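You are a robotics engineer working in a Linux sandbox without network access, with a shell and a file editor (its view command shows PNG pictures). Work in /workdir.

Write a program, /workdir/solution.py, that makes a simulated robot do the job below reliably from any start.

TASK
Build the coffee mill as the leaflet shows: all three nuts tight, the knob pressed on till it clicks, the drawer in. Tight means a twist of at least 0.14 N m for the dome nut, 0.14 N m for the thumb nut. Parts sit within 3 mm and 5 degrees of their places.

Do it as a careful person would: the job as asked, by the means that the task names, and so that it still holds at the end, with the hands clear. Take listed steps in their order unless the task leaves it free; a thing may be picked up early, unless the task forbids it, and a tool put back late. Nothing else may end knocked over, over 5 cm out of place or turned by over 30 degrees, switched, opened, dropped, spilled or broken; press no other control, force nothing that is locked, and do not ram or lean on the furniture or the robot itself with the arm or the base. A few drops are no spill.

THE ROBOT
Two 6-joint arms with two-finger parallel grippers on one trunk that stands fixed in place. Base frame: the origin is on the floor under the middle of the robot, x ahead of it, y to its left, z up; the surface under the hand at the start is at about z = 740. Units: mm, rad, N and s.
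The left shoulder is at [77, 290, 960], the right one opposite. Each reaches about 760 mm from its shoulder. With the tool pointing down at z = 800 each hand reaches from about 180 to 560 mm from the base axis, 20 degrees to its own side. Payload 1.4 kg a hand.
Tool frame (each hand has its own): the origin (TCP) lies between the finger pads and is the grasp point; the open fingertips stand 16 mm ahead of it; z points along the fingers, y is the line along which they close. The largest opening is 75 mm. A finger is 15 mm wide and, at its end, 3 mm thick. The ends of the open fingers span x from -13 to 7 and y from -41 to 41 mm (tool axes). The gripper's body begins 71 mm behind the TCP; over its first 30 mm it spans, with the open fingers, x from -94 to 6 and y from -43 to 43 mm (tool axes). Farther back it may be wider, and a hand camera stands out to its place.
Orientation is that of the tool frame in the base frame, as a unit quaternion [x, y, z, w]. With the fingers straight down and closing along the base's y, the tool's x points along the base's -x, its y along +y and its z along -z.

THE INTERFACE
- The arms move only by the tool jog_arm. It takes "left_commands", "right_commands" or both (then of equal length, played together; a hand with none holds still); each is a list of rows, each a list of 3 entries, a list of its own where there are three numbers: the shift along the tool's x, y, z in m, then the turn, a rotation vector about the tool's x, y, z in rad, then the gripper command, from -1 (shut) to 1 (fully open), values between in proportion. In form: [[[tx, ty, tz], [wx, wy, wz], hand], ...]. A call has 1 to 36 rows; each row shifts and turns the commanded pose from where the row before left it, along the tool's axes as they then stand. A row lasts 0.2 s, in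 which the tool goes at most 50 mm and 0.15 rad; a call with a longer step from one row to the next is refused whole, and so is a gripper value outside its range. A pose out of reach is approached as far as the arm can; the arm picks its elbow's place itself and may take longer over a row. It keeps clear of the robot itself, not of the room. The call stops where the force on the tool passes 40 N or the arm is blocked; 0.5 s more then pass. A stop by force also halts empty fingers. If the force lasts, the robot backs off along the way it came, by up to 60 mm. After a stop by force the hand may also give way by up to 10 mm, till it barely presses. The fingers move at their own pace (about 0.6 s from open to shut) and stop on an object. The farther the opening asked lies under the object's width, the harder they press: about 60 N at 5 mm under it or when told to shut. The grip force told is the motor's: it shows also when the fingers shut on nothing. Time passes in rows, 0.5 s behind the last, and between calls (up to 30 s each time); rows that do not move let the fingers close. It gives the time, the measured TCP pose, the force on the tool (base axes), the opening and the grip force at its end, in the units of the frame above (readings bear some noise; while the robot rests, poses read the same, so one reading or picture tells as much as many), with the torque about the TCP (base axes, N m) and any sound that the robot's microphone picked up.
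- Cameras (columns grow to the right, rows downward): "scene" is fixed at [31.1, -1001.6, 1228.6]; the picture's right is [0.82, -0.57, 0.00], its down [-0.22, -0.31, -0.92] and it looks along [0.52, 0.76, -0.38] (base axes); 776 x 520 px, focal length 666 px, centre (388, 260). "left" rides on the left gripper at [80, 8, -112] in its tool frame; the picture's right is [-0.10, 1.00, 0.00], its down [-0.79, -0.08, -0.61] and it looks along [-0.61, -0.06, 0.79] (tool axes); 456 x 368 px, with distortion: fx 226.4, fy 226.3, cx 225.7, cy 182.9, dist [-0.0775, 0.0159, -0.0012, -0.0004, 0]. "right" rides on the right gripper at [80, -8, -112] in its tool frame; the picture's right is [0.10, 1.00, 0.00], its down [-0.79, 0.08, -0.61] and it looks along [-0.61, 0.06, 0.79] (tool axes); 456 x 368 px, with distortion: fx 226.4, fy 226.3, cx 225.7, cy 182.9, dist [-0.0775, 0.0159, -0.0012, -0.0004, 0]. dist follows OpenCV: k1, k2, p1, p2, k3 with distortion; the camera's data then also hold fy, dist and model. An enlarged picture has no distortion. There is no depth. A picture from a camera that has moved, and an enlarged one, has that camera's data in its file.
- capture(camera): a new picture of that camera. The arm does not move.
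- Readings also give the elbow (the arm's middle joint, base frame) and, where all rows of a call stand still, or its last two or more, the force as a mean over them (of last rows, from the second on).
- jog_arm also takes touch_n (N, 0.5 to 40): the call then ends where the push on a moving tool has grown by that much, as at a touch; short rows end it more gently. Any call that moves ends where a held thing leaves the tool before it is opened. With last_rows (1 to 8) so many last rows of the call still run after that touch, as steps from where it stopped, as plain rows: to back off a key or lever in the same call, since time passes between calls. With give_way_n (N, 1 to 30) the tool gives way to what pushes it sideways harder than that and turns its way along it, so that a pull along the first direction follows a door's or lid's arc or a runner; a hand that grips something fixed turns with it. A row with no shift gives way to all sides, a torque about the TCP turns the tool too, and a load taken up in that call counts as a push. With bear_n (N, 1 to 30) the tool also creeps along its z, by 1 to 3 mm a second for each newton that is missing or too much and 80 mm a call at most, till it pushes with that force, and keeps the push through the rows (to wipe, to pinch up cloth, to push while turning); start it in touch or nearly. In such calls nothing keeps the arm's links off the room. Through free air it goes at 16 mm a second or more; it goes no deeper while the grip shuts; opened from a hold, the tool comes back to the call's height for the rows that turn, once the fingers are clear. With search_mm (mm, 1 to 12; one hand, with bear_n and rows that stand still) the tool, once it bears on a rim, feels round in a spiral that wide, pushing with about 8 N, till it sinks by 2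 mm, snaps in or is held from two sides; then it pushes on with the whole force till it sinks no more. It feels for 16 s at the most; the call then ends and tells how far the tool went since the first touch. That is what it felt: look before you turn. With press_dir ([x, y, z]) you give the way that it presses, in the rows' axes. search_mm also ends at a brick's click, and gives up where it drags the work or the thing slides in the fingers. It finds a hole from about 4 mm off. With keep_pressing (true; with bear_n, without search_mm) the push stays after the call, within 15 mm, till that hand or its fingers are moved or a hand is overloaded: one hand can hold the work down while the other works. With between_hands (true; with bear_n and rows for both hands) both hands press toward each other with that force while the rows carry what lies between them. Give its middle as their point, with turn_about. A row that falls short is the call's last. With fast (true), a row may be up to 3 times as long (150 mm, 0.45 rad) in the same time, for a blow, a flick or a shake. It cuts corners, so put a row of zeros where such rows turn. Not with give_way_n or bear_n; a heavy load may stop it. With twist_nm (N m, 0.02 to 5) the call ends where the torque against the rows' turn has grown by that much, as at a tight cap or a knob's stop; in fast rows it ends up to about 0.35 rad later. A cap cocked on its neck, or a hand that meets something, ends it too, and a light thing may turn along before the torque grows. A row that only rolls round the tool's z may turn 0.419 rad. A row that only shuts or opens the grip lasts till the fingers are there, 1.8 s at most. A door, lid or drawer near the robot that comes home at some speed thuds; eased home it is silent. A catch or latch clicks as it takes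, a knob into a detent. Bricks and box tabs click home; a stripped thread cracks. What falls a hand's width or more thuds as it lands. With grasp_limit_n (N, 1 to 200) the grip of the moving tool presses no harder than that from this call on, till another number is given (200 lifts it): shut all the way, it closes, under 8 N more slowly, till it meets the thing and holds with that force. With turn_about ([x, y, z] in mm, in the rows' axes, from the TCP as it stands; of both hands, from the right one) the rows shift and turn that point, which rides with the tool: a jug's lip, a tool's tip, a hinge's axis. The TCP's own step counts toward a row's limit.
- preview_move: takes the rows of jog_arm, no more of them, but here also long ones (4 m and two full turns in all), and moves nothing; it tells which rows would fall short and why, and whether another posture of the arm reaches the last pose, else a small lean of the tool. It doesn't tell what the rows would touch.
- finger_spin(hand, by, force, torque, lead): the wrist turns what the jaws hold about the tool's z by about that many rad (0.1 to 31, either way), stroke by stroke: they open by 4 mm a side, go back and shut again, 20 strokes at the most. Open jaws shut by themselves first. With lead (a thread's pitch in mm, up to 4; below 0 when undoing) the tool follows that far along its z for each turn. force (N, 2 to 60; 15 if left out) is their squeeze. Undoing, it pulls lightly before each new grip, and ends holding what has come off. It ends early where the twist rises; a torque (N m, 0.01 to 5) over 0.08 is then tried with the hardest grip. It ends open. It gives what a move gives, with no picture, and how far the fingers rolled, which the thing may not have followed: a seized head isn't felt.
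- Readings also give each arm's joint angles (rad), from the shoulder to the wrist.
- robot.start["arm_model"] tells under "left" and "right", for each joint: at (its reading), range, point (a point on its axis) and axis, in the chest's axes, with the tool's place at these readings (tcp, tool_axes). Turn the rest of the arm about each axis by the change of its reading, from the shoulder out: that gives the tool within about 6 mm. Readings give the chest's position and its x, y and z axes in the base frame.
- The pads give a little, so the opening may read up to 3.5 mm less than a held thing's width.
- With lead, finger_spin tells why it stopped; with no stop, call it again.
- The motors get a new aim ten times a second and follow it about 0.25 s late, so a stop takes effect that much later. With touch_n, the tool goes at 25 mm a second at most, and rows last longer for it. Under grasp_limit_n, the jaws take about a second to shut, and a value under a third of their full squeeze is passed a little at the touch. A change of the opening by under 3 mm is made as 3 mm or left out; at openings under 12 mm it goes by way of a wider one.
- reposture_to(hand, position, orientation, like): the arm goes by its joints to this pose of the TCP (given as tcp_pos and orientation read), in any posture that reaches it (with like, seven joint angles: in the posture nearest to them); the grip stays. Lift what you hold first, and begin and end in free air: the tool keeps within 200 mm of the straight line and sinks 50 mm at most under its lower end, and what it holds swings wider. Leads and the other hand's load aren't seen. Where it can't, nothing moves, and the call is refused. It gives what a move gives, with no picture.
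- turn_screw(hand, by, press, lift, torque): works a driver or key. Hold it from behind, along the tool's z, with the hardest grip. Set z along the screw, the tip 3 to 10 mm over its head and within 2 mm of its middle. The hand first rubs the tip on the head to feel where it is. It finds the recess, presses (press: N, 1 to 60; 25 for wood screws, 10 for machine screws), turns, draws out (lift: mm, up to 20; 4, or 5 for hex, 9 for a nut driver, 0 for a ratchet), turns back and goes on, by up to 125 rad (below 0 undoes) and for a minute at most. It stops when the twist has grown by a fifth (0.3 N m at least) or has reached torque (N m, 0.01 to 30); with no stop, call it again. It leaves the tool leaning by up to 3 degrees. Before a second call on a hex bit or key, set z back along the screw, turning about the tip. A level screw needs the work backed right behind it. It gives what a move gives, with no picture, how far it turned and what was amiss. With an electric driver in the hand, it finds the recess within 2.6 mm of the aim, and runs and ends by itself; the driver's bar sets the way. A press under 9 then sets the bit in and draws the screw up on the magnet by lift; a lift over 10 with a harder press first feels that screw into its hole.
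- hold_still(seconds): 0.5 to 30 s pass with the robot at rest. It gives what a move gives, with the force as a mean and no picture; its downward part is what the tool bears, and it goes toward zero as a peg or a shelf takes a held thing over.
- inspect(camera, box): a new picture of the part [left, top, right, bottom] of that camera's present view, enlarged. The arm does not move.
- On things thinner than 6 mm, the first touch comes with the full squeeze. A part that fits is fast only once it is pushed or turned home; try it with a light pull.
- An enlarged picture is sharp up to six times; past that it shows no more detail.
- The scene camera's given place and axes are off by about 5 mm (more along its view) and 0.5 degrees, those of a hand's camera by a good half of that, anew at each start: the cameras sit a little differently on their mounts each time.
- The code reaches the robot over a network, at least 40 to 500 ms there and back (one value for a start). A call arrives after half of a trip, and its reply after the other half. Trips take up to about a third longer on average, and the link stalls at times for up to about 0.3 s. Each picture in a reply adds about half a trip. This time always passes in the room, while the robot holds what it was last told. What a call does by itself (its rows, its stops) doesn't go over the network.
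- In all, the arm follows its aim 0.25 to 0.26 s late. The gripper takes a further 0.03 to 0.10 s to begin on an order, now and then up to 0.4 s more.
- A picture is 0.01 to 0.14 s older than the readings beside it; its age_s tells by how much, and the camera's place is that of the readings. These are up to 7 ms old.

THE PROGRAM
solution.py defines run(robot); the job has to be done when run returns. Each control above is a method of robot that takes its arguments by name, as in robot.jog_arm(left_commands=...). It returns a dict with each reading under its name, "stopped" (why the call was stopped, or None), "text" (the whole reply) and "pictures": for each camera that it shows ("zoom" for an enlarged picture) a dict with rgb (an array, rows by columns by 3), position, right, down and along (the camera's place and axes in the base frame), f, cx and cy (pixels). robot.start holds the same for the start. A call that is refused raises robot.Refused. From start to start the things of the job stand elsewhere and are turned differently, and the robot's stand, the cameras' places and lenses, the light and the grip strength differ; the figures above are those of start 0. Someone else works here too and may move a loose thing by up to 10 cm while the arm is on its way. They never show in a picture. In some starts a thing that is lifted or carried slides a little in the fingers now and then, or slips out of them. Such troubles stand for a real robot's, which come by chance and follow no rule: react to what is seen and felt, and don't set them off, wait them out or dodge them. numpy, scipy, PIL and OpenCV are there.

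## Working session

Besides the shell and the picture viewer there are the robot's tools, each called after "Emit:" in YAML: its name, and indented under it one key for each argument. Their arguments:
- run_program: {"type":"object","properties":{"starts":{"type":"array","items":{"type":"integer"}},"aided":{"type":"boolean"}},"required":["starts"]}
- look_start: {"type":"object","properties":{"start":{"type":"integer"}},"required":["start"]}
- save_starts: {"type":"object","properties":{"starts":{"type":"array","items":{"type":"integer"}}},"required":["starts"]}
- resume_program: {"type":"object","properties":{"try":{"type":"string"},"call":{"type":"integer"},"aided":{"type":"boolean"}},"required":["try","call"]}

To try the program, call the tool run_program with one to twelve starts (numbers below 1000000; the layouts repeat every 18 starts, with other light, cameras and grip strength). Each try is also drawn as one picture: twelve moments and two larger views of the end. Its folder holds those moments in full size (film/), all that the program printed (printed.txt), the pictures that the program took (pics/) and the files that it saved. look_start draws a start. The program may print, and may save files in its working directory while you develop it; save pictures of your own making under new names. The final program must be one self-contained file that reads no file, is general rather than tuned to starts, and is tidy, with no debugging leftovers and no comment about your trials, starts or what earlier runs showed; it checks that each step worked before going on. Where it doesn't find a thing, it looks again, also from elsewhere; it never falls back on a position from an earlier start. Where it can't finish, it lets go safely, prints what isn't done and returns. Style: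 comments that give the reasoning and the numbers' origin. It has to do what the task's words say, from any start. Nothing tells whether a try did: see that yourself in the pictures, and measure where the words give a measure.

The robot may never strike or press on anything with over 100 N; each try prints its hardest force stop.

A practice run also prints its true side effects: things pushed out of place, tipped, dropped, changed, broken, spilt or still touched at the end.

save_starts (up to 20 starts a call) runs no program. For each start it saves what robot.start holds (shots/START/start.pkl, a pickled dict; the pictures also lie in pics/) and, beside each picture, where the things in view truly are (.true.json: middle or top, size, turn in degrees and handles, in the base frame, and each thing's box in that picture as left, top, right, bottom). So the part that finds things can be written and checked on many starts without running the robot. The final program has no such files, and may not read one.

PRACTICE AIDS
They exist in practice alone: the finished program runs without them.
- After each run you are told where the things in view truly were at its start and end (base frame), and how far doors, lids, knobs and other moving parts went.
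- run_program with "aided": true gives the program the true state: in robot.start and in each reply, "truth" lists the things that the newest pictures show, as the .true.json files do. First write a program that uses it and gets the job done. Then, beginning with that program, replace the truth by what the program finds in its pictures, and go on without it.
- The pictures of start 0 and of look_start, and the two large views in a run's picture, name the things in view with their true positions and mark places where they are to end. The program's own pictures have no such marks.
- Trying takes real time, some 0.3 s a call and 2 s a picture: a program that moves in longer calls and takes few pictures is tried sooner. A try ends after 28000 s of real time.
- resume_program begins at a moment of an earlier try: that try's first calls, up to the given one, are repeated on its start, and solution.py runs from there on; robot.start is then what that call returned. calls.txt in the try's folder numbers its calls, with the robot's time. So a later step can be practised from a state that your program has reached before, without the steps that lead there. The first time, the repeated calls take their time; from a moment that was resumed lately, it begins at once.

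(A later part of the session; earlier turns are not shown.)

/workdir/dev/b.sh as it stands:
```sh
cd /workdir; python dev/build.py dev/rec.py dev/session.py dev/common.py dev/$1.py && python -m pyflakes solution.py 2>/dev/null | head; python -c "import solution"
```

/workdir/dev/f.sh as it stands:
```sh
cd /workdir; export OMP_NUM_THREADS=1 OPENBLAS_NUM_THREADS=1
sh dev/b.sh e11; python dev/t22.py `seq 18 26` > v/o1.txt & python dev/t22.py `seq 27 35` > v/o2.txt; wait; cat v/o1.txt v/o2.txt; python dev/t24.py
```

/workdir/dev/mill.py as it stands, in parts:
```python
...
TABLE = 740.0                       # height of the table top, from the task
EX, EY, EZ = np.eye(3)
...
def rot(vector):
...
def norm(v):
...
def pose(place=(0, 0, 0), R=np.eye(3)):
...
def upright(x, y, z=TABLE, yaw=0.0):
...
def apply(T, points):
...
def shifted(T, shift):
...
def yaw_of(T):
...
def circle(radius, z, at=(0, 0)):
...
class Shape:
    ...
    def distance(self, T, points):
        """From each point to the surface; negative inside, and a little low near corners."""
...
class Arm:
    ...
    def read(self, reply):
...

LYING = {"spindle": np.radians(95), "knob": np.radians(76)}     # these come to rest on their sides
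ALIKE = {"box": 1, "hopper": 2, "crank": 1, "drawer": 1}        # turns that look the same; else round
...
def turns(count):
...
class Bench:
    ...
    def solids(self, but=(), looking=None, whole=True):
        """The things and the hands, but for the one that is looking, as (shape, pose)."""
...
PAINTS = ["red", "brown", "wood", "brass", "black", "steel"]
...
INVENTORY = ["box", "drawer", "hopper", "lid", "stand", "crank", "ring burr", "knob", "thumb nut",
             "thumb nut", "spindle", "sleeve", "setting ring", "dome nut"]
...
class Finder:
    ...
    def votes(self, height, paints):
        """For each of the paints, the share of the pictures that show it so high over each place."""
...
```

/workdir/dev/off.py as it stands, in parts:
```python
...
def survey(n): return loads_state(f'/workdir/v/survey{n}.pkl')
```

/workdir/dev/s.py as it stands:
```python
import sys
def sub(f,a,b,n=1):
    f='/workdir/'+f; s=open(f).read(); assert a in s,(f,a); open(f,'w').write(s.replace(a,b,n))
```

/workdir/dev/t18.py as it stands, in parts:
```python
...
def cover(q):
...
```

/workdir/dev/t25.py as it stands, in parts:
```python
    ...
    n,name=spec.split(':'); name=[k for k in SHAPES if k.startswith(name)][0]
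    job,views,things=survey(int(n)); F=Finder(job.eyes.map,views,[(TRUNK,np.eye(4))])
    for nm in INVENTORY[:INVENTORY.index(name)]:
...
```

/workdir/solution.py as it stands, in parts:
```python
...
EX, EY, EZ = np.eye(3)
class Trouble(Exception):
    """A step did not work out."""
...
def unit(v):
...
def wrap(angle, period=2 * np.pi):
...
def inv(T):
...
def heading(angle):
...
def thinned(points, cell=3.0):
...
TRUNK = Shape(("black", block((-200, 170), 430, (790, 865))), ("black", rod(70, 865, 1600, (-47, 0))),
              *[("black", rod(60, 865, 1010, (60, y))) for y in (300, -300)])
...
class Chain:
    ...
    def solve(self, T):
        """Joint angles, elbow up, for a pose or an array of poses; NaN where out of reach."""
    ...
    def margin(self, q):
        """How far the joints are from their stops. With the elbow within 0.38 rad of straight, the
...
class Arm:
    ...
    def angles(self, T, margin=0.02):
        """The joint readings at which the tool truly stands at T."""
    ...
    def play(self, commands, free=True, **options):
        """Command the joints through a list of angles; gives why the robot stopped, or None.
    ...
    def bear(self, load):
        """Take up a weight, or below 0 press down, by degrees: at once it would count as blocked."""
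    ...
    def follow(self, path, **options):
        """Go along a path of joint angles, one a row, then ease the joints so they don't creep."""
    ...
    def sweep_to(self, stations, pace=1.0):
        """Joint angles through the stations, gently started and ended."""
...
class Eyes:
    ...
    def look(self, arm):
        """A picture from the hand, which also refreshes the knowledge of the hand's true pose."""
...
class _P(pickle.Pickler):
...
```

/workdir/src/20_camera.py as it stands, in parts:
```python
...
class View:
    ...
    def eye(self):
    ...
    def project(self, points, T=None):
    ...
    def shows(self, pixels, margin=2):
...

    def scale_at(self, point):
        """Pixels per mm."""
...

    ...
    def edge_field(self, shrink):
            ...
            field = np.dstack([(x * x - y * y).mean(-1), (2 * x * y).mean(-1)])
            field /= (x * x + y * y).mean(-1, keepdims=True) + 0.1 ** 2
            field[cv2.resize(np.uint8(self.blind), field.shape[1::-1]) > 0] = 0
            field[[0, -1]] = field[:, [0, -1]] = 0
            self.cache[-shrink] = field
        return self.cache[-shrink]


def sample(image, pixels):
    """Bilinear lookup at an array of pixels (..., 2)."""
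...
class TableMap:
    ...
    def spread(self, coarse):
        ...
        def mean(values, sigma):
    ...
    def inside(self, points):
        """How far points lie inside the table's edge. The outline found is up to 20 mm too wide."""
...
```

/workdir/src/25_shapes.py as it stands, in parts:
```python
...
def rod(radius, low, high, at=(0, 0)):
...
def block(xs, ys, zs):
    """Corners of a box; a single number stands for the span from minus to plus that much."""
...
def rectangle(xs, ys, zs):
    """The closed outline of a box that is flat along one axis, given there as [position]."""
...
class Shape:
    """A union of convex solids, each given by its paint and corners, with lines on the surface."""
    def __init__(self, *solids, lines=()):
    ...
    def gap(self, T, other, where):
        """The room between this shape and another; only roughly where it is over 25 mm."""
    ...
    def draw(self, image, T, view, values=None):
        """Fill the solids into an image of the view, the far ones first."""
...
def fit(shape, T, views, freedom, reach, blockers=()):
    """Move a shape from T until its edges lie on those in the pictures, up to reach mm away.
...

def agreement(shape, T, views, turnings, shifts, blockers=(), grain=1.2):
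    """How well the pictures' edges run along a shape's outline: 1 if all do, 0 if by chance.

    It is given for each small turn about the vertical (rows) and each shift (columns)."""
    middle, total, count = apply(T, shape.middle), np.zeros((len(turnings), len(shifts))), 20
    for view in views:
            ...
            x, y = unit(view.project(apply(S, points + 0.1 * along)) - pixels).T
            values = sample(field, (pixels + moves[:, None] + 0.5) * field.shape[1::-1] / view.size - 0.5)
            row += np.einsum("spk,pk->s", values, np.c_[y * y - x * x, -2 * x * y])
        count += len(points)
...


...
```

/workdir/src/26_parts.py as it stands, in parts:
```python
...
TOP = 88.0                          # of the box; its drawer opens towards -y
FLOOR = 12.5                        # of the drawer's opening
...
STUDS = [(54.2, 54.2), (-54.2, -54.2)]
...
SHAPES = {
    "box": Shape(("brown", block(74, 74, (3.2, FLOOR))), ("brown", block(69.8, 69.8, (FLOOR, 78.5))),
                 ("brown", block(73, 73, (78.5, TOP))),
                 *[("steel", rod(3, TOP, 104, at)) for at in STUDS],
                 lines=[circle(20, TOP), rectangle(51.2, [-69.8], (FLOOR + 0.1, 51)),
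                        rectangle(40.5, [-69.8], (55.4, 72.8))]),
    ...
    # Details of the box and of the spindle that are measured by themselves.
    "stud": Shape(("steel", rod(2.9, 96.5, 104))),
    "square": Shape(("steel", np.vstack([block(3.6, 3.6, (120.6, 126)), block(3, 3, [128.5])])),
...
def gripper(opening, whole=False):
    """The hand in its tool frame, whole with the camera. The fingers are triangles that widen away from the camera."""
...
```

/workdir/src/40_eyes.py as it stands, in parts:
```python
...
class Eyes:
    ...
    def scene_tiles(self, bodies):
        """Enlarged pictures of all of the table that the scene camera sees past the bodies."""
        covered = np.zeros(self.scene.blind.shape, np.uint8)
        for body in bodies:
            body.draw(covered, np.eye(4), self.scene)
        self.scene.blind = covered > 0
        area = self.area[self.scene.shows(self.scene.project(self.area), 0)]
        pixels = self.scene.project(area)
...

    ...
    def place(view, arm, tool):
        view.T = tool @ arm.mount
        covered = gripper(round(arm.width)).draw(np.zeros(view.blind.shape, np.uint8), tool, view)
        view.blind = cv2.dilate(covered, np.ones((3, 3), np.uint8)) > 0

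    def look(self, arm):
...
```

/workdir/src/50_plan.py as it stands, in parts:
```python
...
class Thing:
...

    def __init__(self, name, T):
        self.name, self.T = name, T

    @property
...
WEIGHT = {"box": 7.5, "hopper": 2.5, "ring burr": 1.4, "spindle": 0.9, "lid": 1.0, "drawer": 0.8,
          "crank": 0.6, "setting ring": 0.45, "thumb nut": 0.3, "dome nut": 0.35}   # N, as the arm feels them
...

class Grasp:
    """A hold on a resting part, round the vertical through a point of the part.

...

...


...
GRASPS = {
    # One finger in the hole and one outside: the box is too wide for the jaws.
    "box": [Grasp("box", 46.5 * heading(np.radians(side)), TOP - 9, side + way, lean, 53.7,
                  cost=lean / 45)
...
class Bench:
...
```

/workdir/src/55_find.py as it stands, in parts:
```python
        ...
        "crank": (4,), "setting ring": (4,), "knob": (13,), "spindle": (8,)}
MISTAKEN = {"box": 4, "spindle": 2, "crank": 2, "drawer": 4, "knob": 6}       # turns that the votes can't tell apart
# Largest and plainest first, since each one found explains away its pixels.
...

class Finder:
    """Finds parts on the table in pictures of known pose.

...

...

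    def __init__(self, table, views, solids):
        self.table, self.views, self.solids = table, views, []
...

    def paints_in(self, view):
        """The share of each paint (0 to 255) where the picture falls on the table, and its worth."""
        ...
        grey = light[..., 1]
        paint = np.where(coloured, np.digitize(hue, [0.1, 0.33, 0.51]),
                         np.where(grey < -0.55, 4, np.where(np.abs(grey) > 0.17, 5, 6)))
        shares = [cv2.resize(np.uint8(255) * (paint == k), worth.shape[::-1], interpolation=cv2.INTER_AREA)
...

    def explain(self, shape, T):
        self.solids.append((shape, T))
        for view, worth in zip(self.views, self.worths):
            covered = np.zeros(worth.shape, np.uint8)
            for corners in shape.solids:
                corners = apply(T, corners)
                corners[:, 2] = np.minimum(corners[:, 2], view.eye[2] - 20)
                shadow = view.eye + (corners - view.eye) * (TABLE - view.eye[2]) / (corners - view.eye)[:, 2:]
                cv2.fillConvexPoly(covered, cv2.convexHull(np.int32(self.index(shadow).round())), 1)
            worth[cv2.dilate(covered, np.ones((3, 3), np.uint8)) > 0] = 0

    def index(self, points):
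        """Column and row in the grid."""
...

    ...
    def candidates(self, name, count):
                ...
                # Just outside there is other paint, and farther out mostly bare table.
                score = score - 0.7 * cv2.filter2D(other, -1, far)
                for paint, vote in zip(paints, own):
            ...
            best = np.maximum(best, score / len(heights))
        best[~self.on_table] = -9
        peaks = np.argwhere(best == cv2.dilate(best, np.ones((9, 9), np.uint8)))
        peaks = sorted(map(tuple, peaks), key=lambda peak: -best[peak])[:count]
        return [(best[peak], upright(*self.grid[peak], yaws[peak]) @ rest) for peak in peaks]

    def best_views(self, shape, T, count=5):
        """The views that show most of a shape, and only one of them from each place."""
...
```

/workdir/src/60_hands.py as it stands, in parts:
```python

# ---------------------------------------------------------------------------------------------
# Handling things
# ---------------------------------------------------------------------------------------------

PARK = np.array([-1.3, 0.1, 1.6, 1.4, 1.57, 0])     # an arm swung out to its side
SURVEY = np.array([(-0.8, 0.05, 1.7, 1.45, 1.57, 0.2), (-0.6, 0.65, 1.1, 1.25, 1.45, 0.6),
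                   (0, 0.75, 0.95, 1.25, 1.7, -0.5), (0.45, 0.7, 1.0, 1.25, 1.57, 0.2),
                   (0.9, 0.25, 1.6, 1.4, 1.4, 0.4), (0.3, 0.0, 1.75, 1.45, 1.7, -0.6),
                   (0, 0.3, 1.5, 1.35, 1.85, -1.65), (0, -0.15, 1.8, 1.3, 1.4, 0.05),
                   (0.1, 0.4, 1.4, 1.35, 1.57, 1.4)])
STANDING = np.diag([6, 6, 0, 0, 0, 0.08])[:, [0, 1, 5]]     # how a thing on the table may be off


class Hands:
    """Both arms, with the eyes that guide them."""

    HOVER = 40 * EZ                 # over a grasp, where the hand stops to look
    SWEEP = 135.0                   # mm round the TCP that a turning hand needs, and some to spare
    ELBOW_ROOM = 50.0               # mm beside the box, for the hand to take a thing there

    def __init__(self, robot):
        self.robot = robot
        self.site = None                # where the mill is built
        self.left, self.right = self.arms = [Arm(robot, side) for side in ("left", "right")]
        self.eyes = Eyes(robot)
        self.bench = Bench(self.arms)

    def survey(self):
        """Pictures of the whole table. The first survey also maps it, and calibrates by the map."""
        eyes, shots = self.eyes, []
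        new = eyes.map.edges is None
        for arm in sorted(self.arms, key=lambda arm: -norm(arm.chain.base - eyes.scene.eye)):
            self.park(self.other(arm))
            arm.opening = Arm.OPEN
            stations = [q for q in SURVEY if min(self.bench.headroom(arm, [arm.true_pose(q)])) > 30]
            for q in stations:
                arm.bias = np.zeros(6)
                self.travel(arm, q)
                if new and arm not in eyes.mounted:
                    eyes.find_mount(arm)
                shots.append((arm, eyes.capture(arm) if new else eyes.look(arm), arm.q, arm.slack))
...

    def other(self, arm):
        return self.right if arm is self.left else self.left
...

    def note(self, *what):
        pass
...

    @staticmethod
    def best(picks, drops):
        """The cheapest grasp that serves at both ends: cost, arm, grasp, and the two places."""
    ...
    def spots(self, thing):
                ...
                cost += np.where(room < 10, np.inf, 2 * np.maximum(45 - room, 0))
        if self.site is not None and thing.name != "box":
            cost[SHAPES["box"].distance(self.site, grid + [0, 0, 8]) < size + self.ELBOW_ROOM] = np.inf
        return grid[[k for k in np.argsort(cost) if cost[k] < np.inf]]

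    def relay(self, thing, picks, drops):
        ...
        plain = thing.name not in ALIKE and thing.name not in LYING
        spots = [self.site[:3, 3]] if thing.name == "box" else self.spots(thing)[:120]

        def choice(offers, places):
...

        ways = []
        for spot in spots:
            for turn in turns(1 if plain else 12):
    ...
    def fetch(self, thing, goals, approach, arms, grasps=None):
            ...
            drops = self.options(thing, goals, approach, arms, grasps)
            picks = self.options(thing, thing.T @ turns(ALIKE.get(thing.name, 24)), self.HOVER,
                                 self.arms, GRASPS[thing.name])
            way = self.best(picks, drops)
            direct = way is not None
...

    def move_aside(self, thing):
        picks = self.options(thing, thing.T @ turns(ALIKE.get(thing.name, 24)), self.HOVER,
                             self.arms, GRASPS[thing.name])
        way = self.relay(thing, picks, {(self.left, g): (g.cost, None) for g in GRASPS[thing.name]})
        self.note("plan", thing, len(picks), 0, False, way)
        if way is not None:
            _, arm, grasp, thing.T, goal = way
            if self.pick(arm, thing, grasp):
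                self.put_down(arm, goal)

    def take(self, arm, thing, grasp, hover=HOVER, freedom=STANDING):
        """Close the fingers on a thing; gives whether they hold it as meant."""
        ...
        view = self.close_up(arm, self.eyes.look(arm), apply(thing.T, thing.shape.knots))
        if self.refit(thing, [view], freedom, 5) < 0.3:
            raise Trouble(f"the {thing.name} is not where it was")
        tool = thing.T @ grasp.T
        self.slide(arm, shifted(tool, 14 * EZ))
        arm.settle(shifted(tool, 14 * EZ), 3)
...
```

View /workdir/v/a.png

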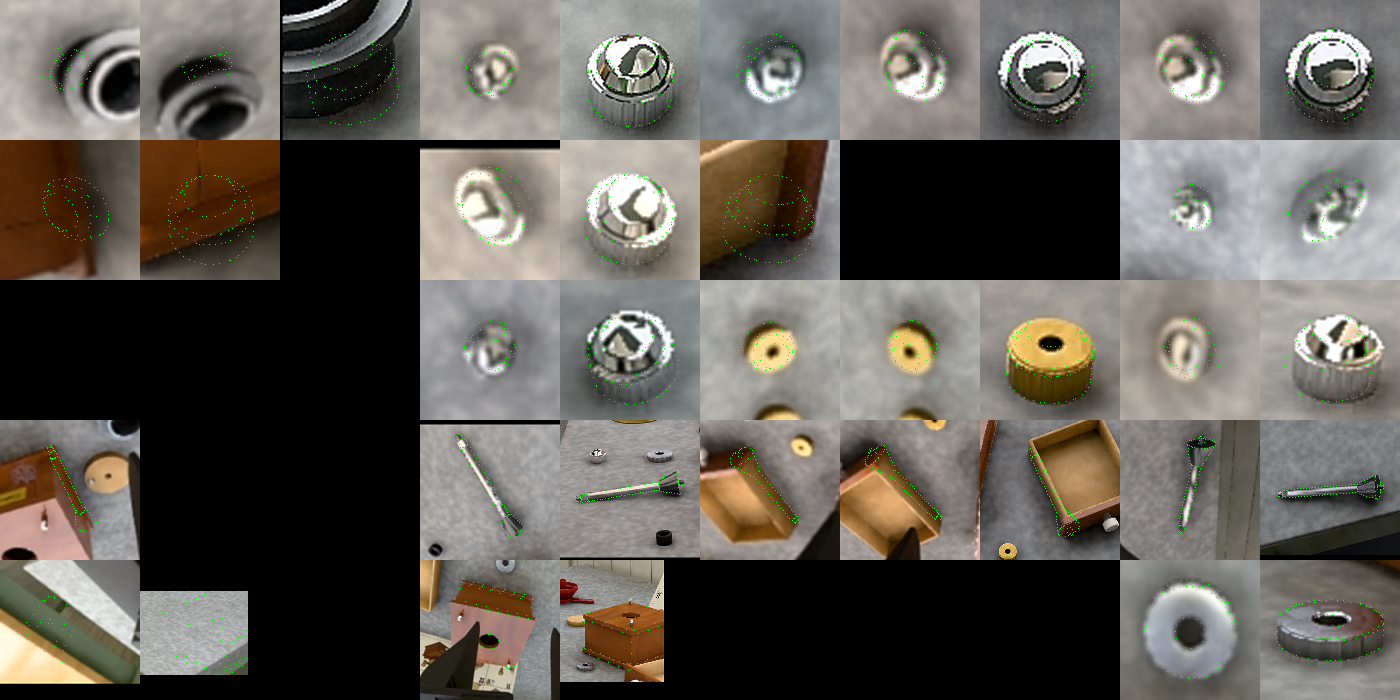

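```bash
cd /workdir; export OMP_NUM_THREADS=1 OPENBLAS_NUM_THREADS=1; python - <<'E'
import sys; sys.path.insert(0,'dev')
from s import sub
sub('src/25_shapes.py','''def agreement(shape, T, views, turnings, shifts, blockers=(), grain=1.2):''','''def agreement(shape, T, views, blockers=(), turnings=(0,), shifts=np.zeros((1, 3)), grain=1.2):''')
sub('src/25_shapes.py','''len(shifts))), 20''','''len(shifts))), 30''')
sub('src/25_shapes.py','''            values = sample(field, (pixels + moves[:, None] + 0.5) * field.shape[1::-1] / view.size - 0.5)
            row += np.einsum("spk,pk->s", values, np.c_[y * y - x * x, -2 * x * y])''','''            pixels = pixels + moves[:, None]
            values = sample(field, (pixels + 0.5) * field.shape[1::-1] / view.size - 0.5)
            row += np.einsum("sp,spk,pk->s", view.shows(pixels), values, np.c_[y * y - x * x, -2 * x * y])''')
sub('src/20_camera.py','''            field /= (x * x + y * y).mean(-1, keepdims=True) + 0.1 ** 2
            field[cv2.resize(np.uint8(self.blind), field.shape[1::-1]) > 0] = 0
            field[[0, -1]] = field[:, [0, -1]] = 0
            self.cache[-shrink] = field
''','''            self.cache[-shrink] = field / ((x * x + y * y).mean(-1, keepdims=True) + 0.1 ** 2)
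''')
sub('src/20_camera.py','''    def scale_at(self, point):''','''    def cover(self, shape, T, margin=1):
        """Make the picture blind where a shape stands in it, and for so many pixels round that."""
        covered = shape.draw(np.zeros(self.blind.shape, np.uint8), T, self)
        self.blind = self.blind | (cv2.dilate(covered, np.ones((2 * margin + 1,) * 2, np.uint8)) > 0)

    def scale_at(self, point):''')
sub('src/40_eyes.py','''        covered = np.zeros(self.scene.blind.shape, np.uint8)
        for body in bodies:
            body.draw(covered, np.eye(4), self.scene)
        self.scene.blind = covered > 0
''','''        self.scene.blind[:] = False
        for body in bodies:
            self.scene.cover(body, np.eye(4))
''')
sub('src/40_eyes.py','''        view.T = tool @ arm.mount
        covered = gripper(round(arm.width)).draw(np.zeros(view.blind.shape, np.uint8), tool, view)
        view.blind = cv2.dilate(covered, np.ones((3, 3), np.uint8)) > 0
''','''        view.T, view.blind[:] = tool @ arm.mount, False
        view.cover(gripper(round(arm.width)), tool)
''')
sub('src/26_parts.py','''    "stud": Shape(''','''    "front": Shape(("brass", block(40.5, (-71, -70.8), (55.4, 72.8))),
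                   lines=[rectangle(51.2, [-70.8], (FLOOR + 1, 51))]),
    "studs": Shape(*[("steel", rod(3, TOP + 1, 104, at)) for at in STUDS]),
    "stud": Shape(''')
s=open('src/55_find.py').read()
a=s.index('    def __init__(self, table, views, solids):'); b=s.index('    def paints_in')
s=s[:a]+'''    def __init__(self, table, views):
        self.table, self.views, self.solids = table, views, []
        self.grid = table.points(np.moveaxis(np.mgrid[:table.SHAPE[0]:2, :table.SHAPE[1]:2], 0, -1) + 0.5)
        self.on_table = table.inside(self.grid) > -5
        self.paints, self.worths = zip(*map(self.paints_in, views))

'''+s[b:]
a=s.index('    def explain'); b=s.index('    def index')
s=s[:a]+'''    def explain(self, shape, T):
        """Leave a known solid's paint and edges out from now on."""
        self.solids.append((shape, T))
        for view, worth in zip(self.views, self.worths):
            view.cover(shape, T, int(1.5 * view.scale_at(apply(T, shape.middle)) % 9 + 1.5))
            pixels = self.table.spread(view.project(self.table.coarse))[::2, ::2]
            worth[~view.shows(pixels, 0)] = 0

'''.replace("int(1.5 * view.scale_at(apply(T, shape.middle)) % 9 + 1.5)","round(min(1 + 1.5 * view.scale_at(apply(T, shape.middle)), 6))")+s[b:]
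a=s.index('    def best_views')
s=s[:a]+'''    def best_views(self, shape, T, count):
        """The views that show most of a shape, and only one of them from each place."""
        points = apply(T, shape.knots[::len(shape.knots) // 20 + 1])
        worths = [np.mean(view.shows(view.project(points), 5)) ** 2 * min(view.scale_at(points.mean(0)), 1.3)
                  for view in self.views]
        best = {tuple(view.eye.round()): (worth, view) for worth, view in sorted(zip(worths, self.views), key=first)}
        return [view for worth, view in sorted(best.values(), key=first)[-count:] if worth > 0.05]

    def test(self, name, T):
        """Seek a part's edges round about the pose T; gives how well they agree, and the pose."""
        shape, middle = SHAPES[name], apply(T, SHAPES[name].middle)
        views = self.best_views(shape, T, 9 if name == "box" else 5)
        grain = np.clip(shape.radius / 35, 1.2, 3)
        shifts = np.insert(np.mgrid[-8:9, -8:9].reshape(2, -1).T, 2, 0, 1) * 1.7 * grain
        turnings = np.arange(-4, 5) * 1.7 * grain / shape.radius if name in ALIKE or name in LYING else [0]
        starts, results = [], [(0.0, T)]
        for turn in turns(MISTAKEN.get(name, 1)):
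            start = pose(middle) @ turn @ shifted(T, -middle)
            scores = agreement(shape, start, views, (), turnings, shifts, grain)
            row, column = np.unravel_index(scores.argmax(), scores.shape)
            starts.append((scores.max(), pose(middle + shifts[column], rot(EZ * turnings[row]))
                           @ shifted(start, -middle)))
        for _, T in sorted(starts, key=first)[-2:]:
            T = fit(shape, T, views, leeway(name, T), 4)[0]
            if name == "box":
                T = fit(shape, faced(T, views), views, leeway(name, T), 3)[0]
            if all(shape.gap(T, *solid) > -5 for solid in self.solids):
                results.append((agreement(shape, T, views).item(), T))
        return max(results, key=first)

    def find(self, name):
        results = [(*self.test(name, T), vote) for vote, T in self.candidates(name, 8)]
        return sorted(results, key=lambda result: -result[0] - 0.5 * result[2])
'''
s=s.replace('{"box": 4, "spindle"','{"spindle"')
s=s.replace('''class Finder:''','''def faced(T, views):
    """The box's pose turned by quarters, so that its front and studs are where the views show them.

    A front that would be in view but isn't there counts against a turn, so a hidden one is found too."""
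    def evidence(T):
        scores = [agreement(SHAPES[name], T, [view], [(SHAPES["box"], T)] * (name == "front")).item()
                  for name in ("front", "studs") for view in views]
        return sum(score - 0.15 for score in scores if score != 0)

    return max(T @ turns(4), key=evidence)


class Finder:''')
open('src/55_find.py','w').write(s)
E
sed -i 's/,\[(TRUNK,np.eye(4))\])/)/' dev/t2[0-5].py; sed -i 's/F.best_views(\([^)]*\))/F.best_views(\1,5)/g' dev/t25.py; sh dev/f.sh
```

```text
18 41s 
19 43s box WRONG e.52 v.24 4,180 none | dome WRONG e.27 v.47 77,0 true #4 e.18 v.40
20 41s 
21 38s dome WRONG e.14 v.44 292,0 none
22 36s spin WRONG e.24 v.32 883,-3 none
23 34s spin WRONG e.35 v.34 5,-176 none | dome WRONG e.10 v.51 181,0 none
24 33s spin WRONG e.18 v.37 218,54 none
25 37s spin WRONG e.15 v.46 523,-108 none | dome WRONG e.30 v.51 234,0 none
26 33s 
27 42s 
28 40s box WRONG e.05 v-.02 424,-127 none | sett WRONG e.27 v.27 453,0 none | dome WRONG e.27 v.35 647,0 none
29 38s dome WRONG e.27 v.40 459,0 true #2 e.14 v.57
30 36s dome WRONG e.12 v.41 383,0 none
31 32s dome WRONG e.32 v.47 108,0 none
32 35s dome WRONG e.24 v.39 267,0 true #2 e.19 v.46
33 33s 
34 37s 
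35 38s 
box           16 true e [0.53 0.53 0.55] v [0.11 0.21] rank 0 | false e [0.03 0.09 0.17] v [-0.01  0.03]
drawer        18 true e [0.56 0.6  0.64] v [0.34 0.49] rank 0 | false e [0.05 0.11 0.15] v [0.07 0.22]
hopper        18 true e [0.63 0.65 0.69] v [0.26 0.37] rank 0 | false e [0.02 0.06 0.12] v [-0.    0.06]
lid           18 true e [0.64 0.67 0.72] v [0.63 0.78] rank 0 | false e [0.09 0.2  0.23] v [0.04 0.18]
stand         18 true e [0.64 0.7  0.76] v [0.29 0.7 ] rank 0 | false e [0.08 0.22 0.25] v [0.   0.51]
crank         18 true e [0.53 0.57 0.6 ] v [0.31 0.7 ] rank 1 | false e [0.17 0.3  0.39] v [0.24 0.46]
ring burr     18 true e [0.46 0.53 0.55] v [0.22 0.3 ] rank 6 | false e [0.   0.17 0.23] v [0.21 0.45]
knob          18 true e [0.3  0.42 0.49] v [0.46 0.75] rank 0 | false e [0.14 0.23 0.29] v [0.02 0.27]
thumb nut     18 true e [0.65 0.66 0.7 ] v [0.59 0.74] rank 0 | false e [0.13 0.27 0.49] v [0.11 0.35]
spindle       14 true e [0.34 0.38 0.44] v [0.33 0.38] rank 7 | false e [0.1  0.2  0.27] v [0.37 0.55]
sleeve        18 true e [0.68 0.68 0.73] v [0.57 0.73] rank 0 | false e [0.11 0.25 0.36] v [0.24 0.58]
setting ring  17 true e [0.6  0.67 0.74] v [0.3  0.56] rank 6 | false e [0.08 0.31 0.45] v [0.37 0.58]
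dome nut      12 true e [0.14 0.18 0.28] v [0.4  0.47] rank 6 | false e [0.02 0.24 0.32] v [0.44 0.61]
```

```bash
cd /workdir; export OMP_NUM_THREADS=1 OPENBLAS_NUM_THREADS=1; cat > dev/t26.py <<'E'
from off import *
ims=[]
for spec in sys.argv[1:]:
    n,name=spec.split(':'); name=[k for k in SHAPES if k.startswith(name)][0]
    job,views,things=survey(int(n)); F=Finder(job.eyes.map,views)
    for nm in INVENTORY[:INVENTORY.index(name)]:
        if nm=='stand': F.explain(SHAPES[nm],F.find(nm)[0][1])
        for t in things:
            if t.name==nm: F.explain(t.shape,F.test(nm,t.T)[1] if nm!='knob' else F.find(nm)[0][1])
    V=F.votes(6,PAINTS); V[5]-=0.8*V[4]
    col=np.array([(255,0,0),(200,90,0),(255,220,180),(255,255,0),(0,80,255),(0,255,0)])
    im=np.ascontiguousarray((np.clip(np.tensordot(V,col,(0,0)),0,255)+np.where(F.on_table,0,70)[...,None]).clip(0,255).astype(np.uint8)); im=cv2.resize(im,None,fx=1.5,fy=1.5)
    for v,T in F.candidates(name,8): cv2.circle(im,np.int32(F.index(apply(T,SHAPES[name].middle))*1.5),9,(255,0,255))
    th=[t for t in things if t.name==name][0]; cv2.circle(im,np.int32(F.index(th.middle)*1.5),12,(255,255,255))
    ims.append(im[10:380,30:720][::-1,::-1])
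cv2.imwrite('v/a.png',np.vstack([np.hstack(ims[k:k+2]) for k in range(0,len(ims),2)])[...,::-1])
E
python dev/t26.py 21:dome 31:dome 22:spin 28:box
```

```text
(no output)
```

View /workdir/v/a.png

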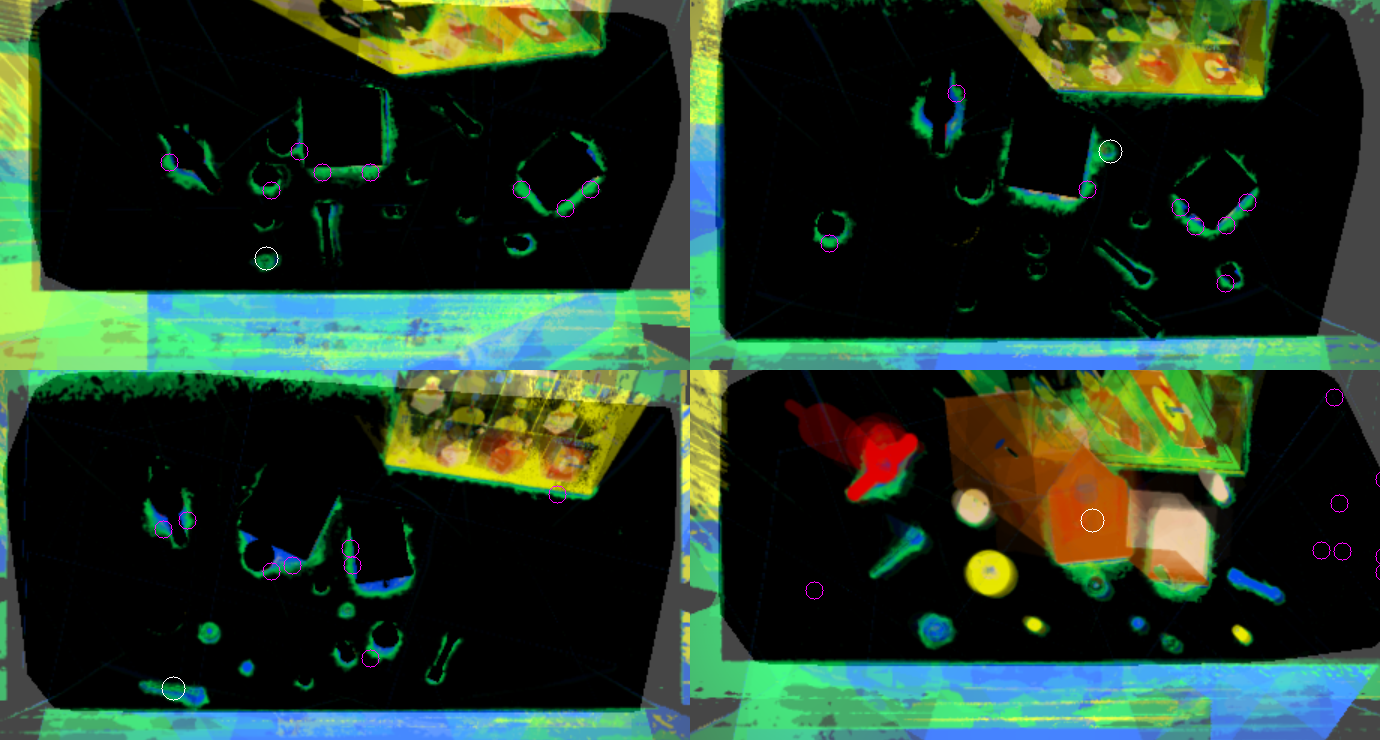

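```bash
cd /workdir; export OMP_NUM_THREADS=1 OPENBLAS_NUM_THREADS=1; python - <<'E'
import sys; sys.path.insert(0,'dev')
from s import sub
sub('src/55_find.py','''        paint = np.where(coloured, np.digitize(hue, [0.1, 0.33, 0.51]),
                         np.where(grey < -0.55, 4, np.where(np.abs(grey) > 0.17, 5, 6)))''','''        # Steel is as grey as the table, but glints and has sharp contrasts, which shadows lack.
        sharp = cv2.morphologyEx(grey, cv2.MORPH_GRADIENT, np.ones((3, 3), np.uint8)) > 0.24
        paint = np.where(coloured, np.digitize(hue, [0.1, 0.33, 0.51]),
                         np.where(grey < -0.65, 4, np.where(sharp | (grey > 0.17), 5, 6)))''')
sub('src/55_find.py','score = score - 0.7 * cv2.filter2D','score = score - min(0.7, 18 / shape.radius) * cv2.filter2D')
sub('src/55_find.py','''        best[~self.on_table] = -9
''','''        best[~self.on_table] = -9
        for solid, T in self.solids:
            near = norm(self.grid - apply(T, solid.middle)) < solid.radius + 20
            best[near] = np.where(solid.distance(T, self.grid[near] + 8 * EZ) < 5, -9, best[near])
''')
E
sh dev/f.sh
```

```text
18 39s 
19 39s box WRONG e.52 v.45 4,180 none
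20 39s 
21 44s 
22 43s 
23 36s 
24 32s 
25 39s 
26 34s 
27 40s 
28 35s 
29 37s 
30 39s 
31 40s 
32 40s 
33 35s 
34 34s 
35 33s 
box           17 true e [0.53 0.54 0.55] v [0.25 0.39] rank 0 | false e [0.07 0.14 0.19] v [0.03 0.25]
drawer        18 true e [0.56 0.61 0.64] v [0.44 0.58] rank 0 | false e [0.07 0.12 0.15] v [0.09 0.23]
hopper        18 true e [0.63 0.65 0.69] v [0.4  0.49] rank 0 | false e [0.04 0.1  0.13] v [-0.    0.15]
lid           18 true e [0.64 0.67 0.72] v [0.68 0.78] rank 0 | false e [0.1  0.19 0.29] v [0.07 0.23]
stand         18 true e [0.64 0.71 0.76] v [0.32 0.72] rank 0 | false e [0.09 0.24 0.3 ] v [0.02 0.5 ]
crank         18 true e [0.53 0.57 0.61] v [0.37 0.69] rank 1 | false e [0.14 0.29 0.45] v [0.24 0.49]
ring burr     18 true e [0.46 0.53 0.55] v [0.44 0.49] rank 0 | false e [0.06 0.18 0.23] v [0.17 0.46]
knob          18 true e [0.3  0.42 0.49] v [0.47 0.76] rank 0 | false e [0.07 0.23 0.28] v [0.05 0.26]
thumb nut     18 true e [0.65 0.66 0.7 ] v [0.61 0.74] rank 0 | false e [0.13 0.3  0.49] v [0.12 0.43]
spindle       18 true e [0.36 0.38 0.44] v [0.33 0.55] rank 1 | false e [0.08 0.22 0.34] v [0.27 0.43]
sleeve        18 true e [0.68 0.68 0.73] v [0.64 0.75] rank 0 | false e [0.12 0.29 0.36] v [0.23 0.58]
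setting ring  18 true e [0.6  0.67 0.73] v [0.48 0.68] rank 0 | false e [0.18 0.4  0.58] v [0.12 0.6 ]
dome nut      18 true e [0.14 0.2  0.28] v [0.4  0.62] rank 0 | false e [0.13 0.29 0.35] v [0.19 0.42]
```

```bash
cd /workdir; export OMP_NUM_THREADS=1 OPENBLAS_NUM_THREADS=1; cat > dev/t27.py <<'E'
from off import *
for n in range(18,36):
    job,views,things=survey(n); F=Finder.__new__(Finder); F.views=views; th=[t for t in things if t.name=='box'][0]
    T=upright(*th.middle[:2],TABLE,yaw_of(th.T)); vs=F.best_views(th.shape,T,9)
    T=max((fit(th.shape,shifted(T,(dx,0,0)),vs,leeway('box',T),7) for dx in(-4,2)),key=lambda r:r[1])[0]
    f=lambda name,T: ' '.join(f'{100*s:.0f}' for s in [agreement(SHAPES[name],T,[v],[(SHAPES['box'],T)]*(name=='front')).item() for v in vs] if s)
    print(n,' | '.join(f('front',X) for X in T@turns(4)),' || studs',[round(agreement(SHAPES['studs'],X,vs).item(),2) for X in T@turns(4)[:2]])
E
python dev/t27.py
```

```text
18  | 7 7 | 7 14 11 6 6 5 | 12 19  || studs [0.24, -0.05]
19  | 8 12 | 16 4 3 49 |   || studs [0.23, -0.06]
20  | 3 8 57 | 28 3 7 5 11 14 | -2 14  || studs [0.24, -0.04]
21 54 51 59 43 52 64 | 11 -0 35 14 |  | 3 3 17  || studs [0.23, -0.05]
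22  | 5 | 9 1 12 7 38 2 | 3 3 8 57  || studs [0.29, -0.04]
23 48 17 55 | 5 7 6 2 4 2 | 3 30 6 |   || studs [0.31, -0.03]
24 11 55 57 51 49 55 | 6 4 9 |  | 8 10 9  || studs [0.23, -0.03]
25 59 55 15 50 25 58 | 1 -8 6 8 5 6 3 | 2 10 12 |   || studs [0.24, -0.02]
26 18 9 41 53 57 57 55 68 | 6 10 |  | 9 9 16  || studs [0.3, -0.04]
27  | 15 | 5 10 4 6 10 5 | 4 9 6  || studs [0.2, -0.02]
28 38 54 | -5 13 16 11 11 14 13 13 | 15 3 3 9 |   || studs [0.25, -0.07]
29 27 52 45 |  | 22 3 6 24 | 31 9 5 2 8 4  || studs [0.22, -0.03]
30 47 57 62 |  | 4 4 7 | 6 10 5 6 9 7 10  || studs [0.28, 0.0]
31 18 52 52 51 52 46 18 | 10 3 9 14 |  | 20 -2  || studs [0.26, -0.03]
32 44 45 21 46 43 50 21 | 3 |  | -2 -1 12 14 45  || studs [0.24, -0.06]
33  | 9 13 | 8 5 6 -1 30 | 4 3 6  || studs [0.23, -0.06]
34 11 21 54 |  | 14 12 5 5 13 | 24 12 6 5 2 9 5  || studs [0.23, -0.03]
35 46 10 40 11 41 36 37 | 3 4 8 |  | 7 5 4  || studs [0.28, -0.03]
```

```bash
cd /workdir; export OMP_NUM_THREADS=1 OPENBLAS_NUM_THREADS=1
python - <<'E'
import sys; sys.path.insert(0,'dev')
from s import sub
s=open('src/55_find.py').read()
a=s.index('    def evidence(T):'); b=s.index('class Finder:')
s=s[:a]+'''    def front(T):
        squarely = [unit(apply(T, SHAPES["front"].middle) - view.eye) @ T[:3, 1] for view in views]
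        scores = [agreement(SHAPES["front"], T, [view]).item() for view in views]
        return sum(max(weight, 0) * (score - 0.25) for weight, score in zip(squarely, scores) if score)

    T = max(T @ turns(4)[:2], key=lambda T: agreement(SHAPES["studs"], T, views))
    return max(T @ turns(2), key=front)


'''+s[b:]
a=s.index('    def find(self, name):')
s=s[:a]+'''    def find(self, name, mistakes):
        """A part's pose, or None. The places where it was wrongly sought count for less."""
        results = [(0.6, None)]         # true parts were seen to score 0.7 to 1.5
        for vote, T in self.candidates(name, 6):
            score, T = self.test(name, T)
            wrong = sum(norm(apply(T, SHAPES[name].middle) - place) < 15 for place in mistakes)
            if score > 0.1:
                results.append((score + vote - 0.2 * wrong, T))
            if score > 0.5 and vote > 0.5 and not wrong:
                break
        return max(results, key=first)[1]
'''
open('src/55_find.py','w').write(s)
sub('src/50_plan.py','''    def __init__(self, name, T):
        self.name, self.T = name, T
''','''    def __init__(self, name, T=None):
        self.name, self.T = name, T
        self.mistakes = []          # where it was thought to be, but a closer look didn't show it
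''')
sub('src/60_hands.py','''        self.site = None                # where the mill is built
''','''        self.lane = None                # the box's way to where the mill is built
        self.stock = [Thing(name) for name in INVENTORY]
''')
sub('src/60_hands.py','''    def other(self, arm):''','''    def take_stock(self):
        """Find all that lies on the table. What is fitted stays on the box."""
        finder, box = Finder(self.eyes.map, self.survey()), self.stock[0]
        before, fitted = box.T, [thing for thing in self.stock if thing.seat is not None]
        for thing in [box] + fitted + [thing for thing in self.stock[1:] if thing not in fitted]:
            if thing in fitted:
                thing.T = box.T @ thing.seat
            else:
                thing.T = finder.find(thing.name, thing.mistakes)
            if thing is box and fitted:
                box.T = before if box.T is None else max(box.T @ turns(4), key=lambda T: T[:, 0] @ before[:, 0])
            if thing.T is not None:
                finder.explain(thing.shape, thing.T)
        self.bench.things = [thing for thing in self.stock if thing.T is not None]
        self.note("stock", *[x for thing in self.stock for x in (thing.name, thing.T)])

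    def other(self, arm):''')
sub('src/60_hands.py','''        if self.site is not None and thing.name != "box":
            cost[SHAPES["box"].distance(self.site, grid + [0, 0, 8]) < size + self.ELBOW_ROOM] = np.inf
''','''        cost[beside(self.lane, grid) < size + 25] = np.inf
        cost[beside(self.lane[-1:], grid) < size + self.ELBOW_ROOM] = np.inf
''')
sub('src/60_hands.py','''        spots = [self.site[:3, 3]] if thing.name == "box" else self.spots(thing)[:120]
''','''        spots = self.spots(thing)[:120]
''')
sub('src/60_hands.py','''    def move_aside(self, thing):
        picks = self.options(thing, thing.T @ turns(ALIKE.get(thing.name, 24)), self.HOVER,
                             self.arms, GRASPS[thing.name])
        way = self.relay(thing, picks, {(self.left, g): (g.cost, None) for g in GRASPS[thing.name]})
        self.note("plan", thing, len(picks), 0, False, way)
        if way is not None:
            _, arm, grasp, thing.T, goal = way
            if self.pick(arm, thing, grasp):
                self.put_down(arm, goal)
''','''    def move_aside(self, thing):
        """Gives whether there was a way to do it."""
        picks = self.picks(thing)
        way = self.relay(thing, picks, {(self.left, g): (g.cost, None) for g in GRASPS[thing.name]})
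        self.note("plan", thing, len(picks), 0, False, way)
        if way is not None:
            _, arm, grasp, thing.T, goal = way
            if self.pick(arm, thing, grasp):
                self.put_down(arm, goal)
        return way is not None
''')
sub('src/60_hands.py','''            picks = self.options(thing, thing.T @ turns(ALIKE.get(thing.name, 24)), self.HOVER,
                                 self.arms, GRASPS[thing.name])
''','''            picks = self.picks(thing)
''')
sub('src/60_hands.py','''    @staticmethod
    def best(''','''    def picks(self, thing):
        return self.options(thing, thing.T @ turns(ALIKE.get(thing.name, 24)), self.HOVER, self.arms,
                            GRASPS[thing.name])

    @staticmethod
    def best(''')
sub('src/60_hands.py','''        ways = []
        for spot in spots:''','''        ways = []
        for spot in spots if picks else []:''')
sub('src/50_plan.py','''class Grasp:''','''def beside(lane, points):
    """How far points lie outside of what the box sweeps on its way through the poses."""
    local = (points[..., :2] - lane[:, None, :2, 3]) @ lane[:, :2, :2]
    return norm(np.maximum(np.abs(local) - 74, 0)).min(0)


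def lane_to(start, detour, site):
    """Poses for the box: by a detour to the site, and there a turn."""
    corners = [start[:3, 3], start[:3, 3] + detour, site[:3, 3]]
    turn = wrap(yaw_of(site) - yaw_of(start))
    lane = [upright(*place[:2], TABLE, yaw_of(start)) for a, b in zip(corners, corners[1:])
            for place in np.linspace(a, b, int(norm(b - a) / 12), endpoint=False)]
    return np.array(lane + [site @ pose(R=rot(-EZ * left)) for left in np.linspace(turn, 0, int(abs(turn) / 0.1) + 1)[:-1]]
                    + [site])


class Grasp:''')
open('src/70_job.py','w').write('''

# ---------------------------------------------------------------------------------------------
# The job
# ---------------------------------------------------------------------------------------------

class Job(Hands):
    """The leaflet's steps. The left hand builds; the right one passes things, watches and holds."""

    def part(self, name):
        """The loose part of that name; the one that is fitted, if none is loose."""
        things = [thing for thing in self.stock if thing.name == name]
        thing = min(things, key=lambda thing: (thing.seat is not None, thing.T is None))
        if thing.T is None:
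            raise Trouble(f"the {name} was not found")
        return thing

    # Step 1. The box stands too far out for a hand to turn the nuts, so it is drawn nearer.

    def sites(self):
        """Near enough to spin the nuts from straight above, with both studs equally far away, and
        within the right hand's reach as well. Each comes with its cost."""
        for reach, bearing in product(range(310, 411, 10), np.radians(range(-50, 11, 3))):
            site = upright(*(self.left.chain.base + reach * heading(bearing))[:2], TABLE, bearing - 3 * np.pi / 4)
            if self.eyes.map.inside(apply(site, block(74, 74, [0]))).min() > 0:
                yield (max(reach - 365, 0) / 8 + abs(reach - 350) / 50 + max(site[1, 3] - 140, 0) / 30
                       + max(40 - site[1, 3], 0) / 50), site

    def plan_lane(self, sites):
        """Choose the box's way, round the stand; gives the loose things that lie in it."""
        box, options = self.part("box"), []
        outlines = {thing: thinned(apply(thing.T, thing.shape.wire) * [1, 1, 0], 8)
                    for thing in self.bench.things if thing is not box}
        for (cost, site), detour in product(sites, [(0, 0, 0), (-70, 0, 0), (-130, 0, 0), (-70, -40, 0)]):
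            lane = lane_to(box.T, detour, site)
            crowd = [thing for thing, points in outlines.items() if thing.name != "stand" and (
                beside(lane[2:], points).min(initial=99) < 12
                or beside(lane[-1:], points).min() < 0.7 * self.ELBOW_ROOM)]
            for stand in self.bench.named("stand"):     # it is screwed down; the drawer must pass it too
                room = beside(np.array([*lane[2:], site, site @ pose(-150 * EY)]), outlines[stand]).min()
                cost += max(min(20, beside(lane[:1], outlines[stand]).min()) - room, 0) ** 2 / 20
            options.append((cost + len(crowd) + norm(detour) / 200, lane, crowd))
        if not options:
            raise Trouble("there is no room for the mill within reach")
        _, self.lane, crowd = min(options, key=first)
        return crowd

    def longest_haul(self):
        """The arm and grasp that take the box farthest along its lane, and the poses on the way."""
        hauls = [(1, None, None, None)]
        for (arm, grasp), (cost, _) in self.picks(self.part("box")).items():
            tools = self.lane @ grasp.T
            fine = [arm.chain.margin(q) > 0.1 and TRUNK.gap(np.eye(4), gripper(grasp.opening, True), tool) > 15
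                    for q, tool in zip(arm.chain.solve(tools), tools)]
            count = np.argmin(fine + [False])
            hauls.append((count - min(3 * cost, count / 2), arm, grasp, self.lane[:count]))
        _, arm, grasp, way = max(hauls, key=first)
        if arm is None:
            raise Trouble("no grasp was found for the box")
        return arm, grasp, way

    def haul(self, box, arm, grasp, way):
        """Slide the box along; bearing part of its weight eases the pull on the soft wrist."""
        if self.take(arm, box, grasp):
            arm.bear(0.4 * WEIGHT["box"])
            path = [arm.angles(T @ inv(arm.hold), 0.0) for T in way]
            stopped = arm.follow(arm.sweep_to(path, 0.3), free=False)
            self.note("hauled", arm, way[-1] @ inv(arm.hold), stopped)
            arm.play([arm.q], False)        # take the strain out before the fingers open
            self.release(arm)
            self.rise(arm, 70)
            box.T = upright(*box.T[:2, 3], TABLE, yaw_of(box.T))
            self.find_again(box, [self.eyes.look(arm)])

    def set_box(self):
        box = self.part("box")
        crowd = self.plan_lane(list(self.sites()))
        site = self.lane[-1]
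        self.note("site", site, [thing.name for thing in crowd])
        for _ in range(16):
            # What is easiest to take goes first, and makes room for the rest.
            if not any(map(self.move_aside, sorted(crowd, key=lambda thing: -beside(self.lane[:1], thing.middle[None])))):
                if any(beside(self.lane[2:], apply(thing.T, thing.shape.knots)).min(initial=99) < 2 for thing in crowd):
                    raise Trouble("no room could be made for the box")
                if norm((site - box.T)[:3, 3]) < 15 and abs(wrap(yaw_of(site) - yaw_of(box.T))) < 0.1:
                    self.lane = box.T[None]
                    return
                self.haul(box, *self.longest_haul())
            crowd = self.plan_lane([(0, site)])
        raise Trouble("the box could not be brought within reach")
''')
sub('src/60_hands.py','''    def note(self, *what):''','''    def find_again(self, thing, views):
        """Seek a thing on the table within a few centimetres of where it should be."""
        blockers = [solid for solid in self.bench.solids([thing], whole=False)
                    if solid[0].distance(solid[1], thing.middle) < 200]
        thing.T = seek(thing.name, thing.T, views, blockers)[1]
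        if self.refit(thing, views, leeway(thing.name, thing.T), 4) < 0.3:
            thing.mistakes.append(thing.middle)
            raise Trouble(f"the {thing.name} is not where it should be")

    def note(self, *what):''')
s=open('src/55_find.py').read()
a=s.index('        grain = np.clip(shape.radius / 35'); b=s.index('        for _, T in sorted(starts')
s=s[:a]+'''        starts = [seek(name, pose(middle) @ turn @ shifted(T, -middle), views)
                  for turn in turns(MISTAKEN.get(name, 1))]
        results = [(0.0, T)]
'''+s[b:]
s=s.replace('''def faced(''','''def seek(name, T, views, blockers=()):
    """The best agreement and its pose, of those on a grid round T. The grid spans 16 mm each way
    for a small part and 40 mm for the box."""
    shape, middle = SHAPES[name], apply(T, SHAPES[name].middle)
    grain = np.clip(shape.radius / 35, 1.2, 3)
    shifts = np.insert(np.mgrid[-8:9, -8:9].reshape(2, -1).T, 2, 0, 1) * 1.7 * grain
    turnings = np.arange(-4, 5) * 1.7 * grain / shape.radius if name in ALIKE or name in LYING else [0]
    scores = agreement(shape, T, views, blockers, turnings, shifts, grain)
    row, column = np.unravel_index(scores.argmax(), scores.shape)
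    return scores.max(), pose(middle + shifts[column], rot(EZ * turnings[row])) @ shifted(T, -middle)


def faced(''')
open('src/55_find.py','w').write(s)
sub('src/60_hands.py','''        if self.refit(thing, [view], freedom, 5) < 0.3:
            raise Trouble(f"the {thing.name} is not where it was")
''','''        if self.refit(thing, [view], freedom, 5) < 0.3:
            thing.mistakes.append(thing.middle)
            raise Trouble(f"the {thing.name} is not where it was")
''')
open('dev/t28.py','w').write('''# offline: stock from the saved surveys -> v/stock{n}.pkl
from off import *
import solution, time
solution.dbg=lambda *a: None
for n in map(int,sys.argv[1:]):
    job,views,things=survey(n); t=time.time(); job.stock=[Thing(x) for x in INVENTORY]; job.lane=None; job.survey=lambda: views; job.note=lambda *a: None
    job.take_stock(); del job.survey, job.note; out=[]
    for th in job.stock:
        if th.T is None: out.append(th.name+' MISSING'); continue
        o=min((x for x in things if x.name==th.name),key=lambda x:norm(x.middle-th.middle),default=None)
        if o is None: continue
        dy=0 if (th.name not in ALIKE and th.name!='spindle') else np.degrees(wrap(yaw_of(th.T)-yaw_of(o.T),2*np.pi/ALIKE.get(th.name,1)))
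        if norm(o.middle-th.middle)>9 or abs(dy)>4: out.append(f'{th.name} {(th.middle-o.middle).round()} {dy:.0f}')
    print(n,f'{time.time()-t:.0f}s',*out,end='; ',flush=True); solution._P(open(f'v/stock{n}.pkl','wb')).dump(job)
''')
E
grep -n "self.site" src/*.py; sh dev/b.sh e11;  python dev/t28.py `seq 18 26` > v/o1.txt & python dev/t28.py `seq 27 35` > v/o2.txt; wait; cat v/o1.txt v/o2.txt
```

```text
src/70_job.py:77:        crowd = self.plan_lane(list(self.sites()))
18 29s hopper [-8.  5.  0.] 1; 19 33s; 20 33s; 21 33s; 22 27s; 23 31s; 24 28s; 25 28s; 26 30s; 27 33s; 28 33s; 29 31s spindle [4. 8. 4.] 1; 30 31s; 31 24s; 32 29s; 33 28s; 34 27s; 35 29s; 
```

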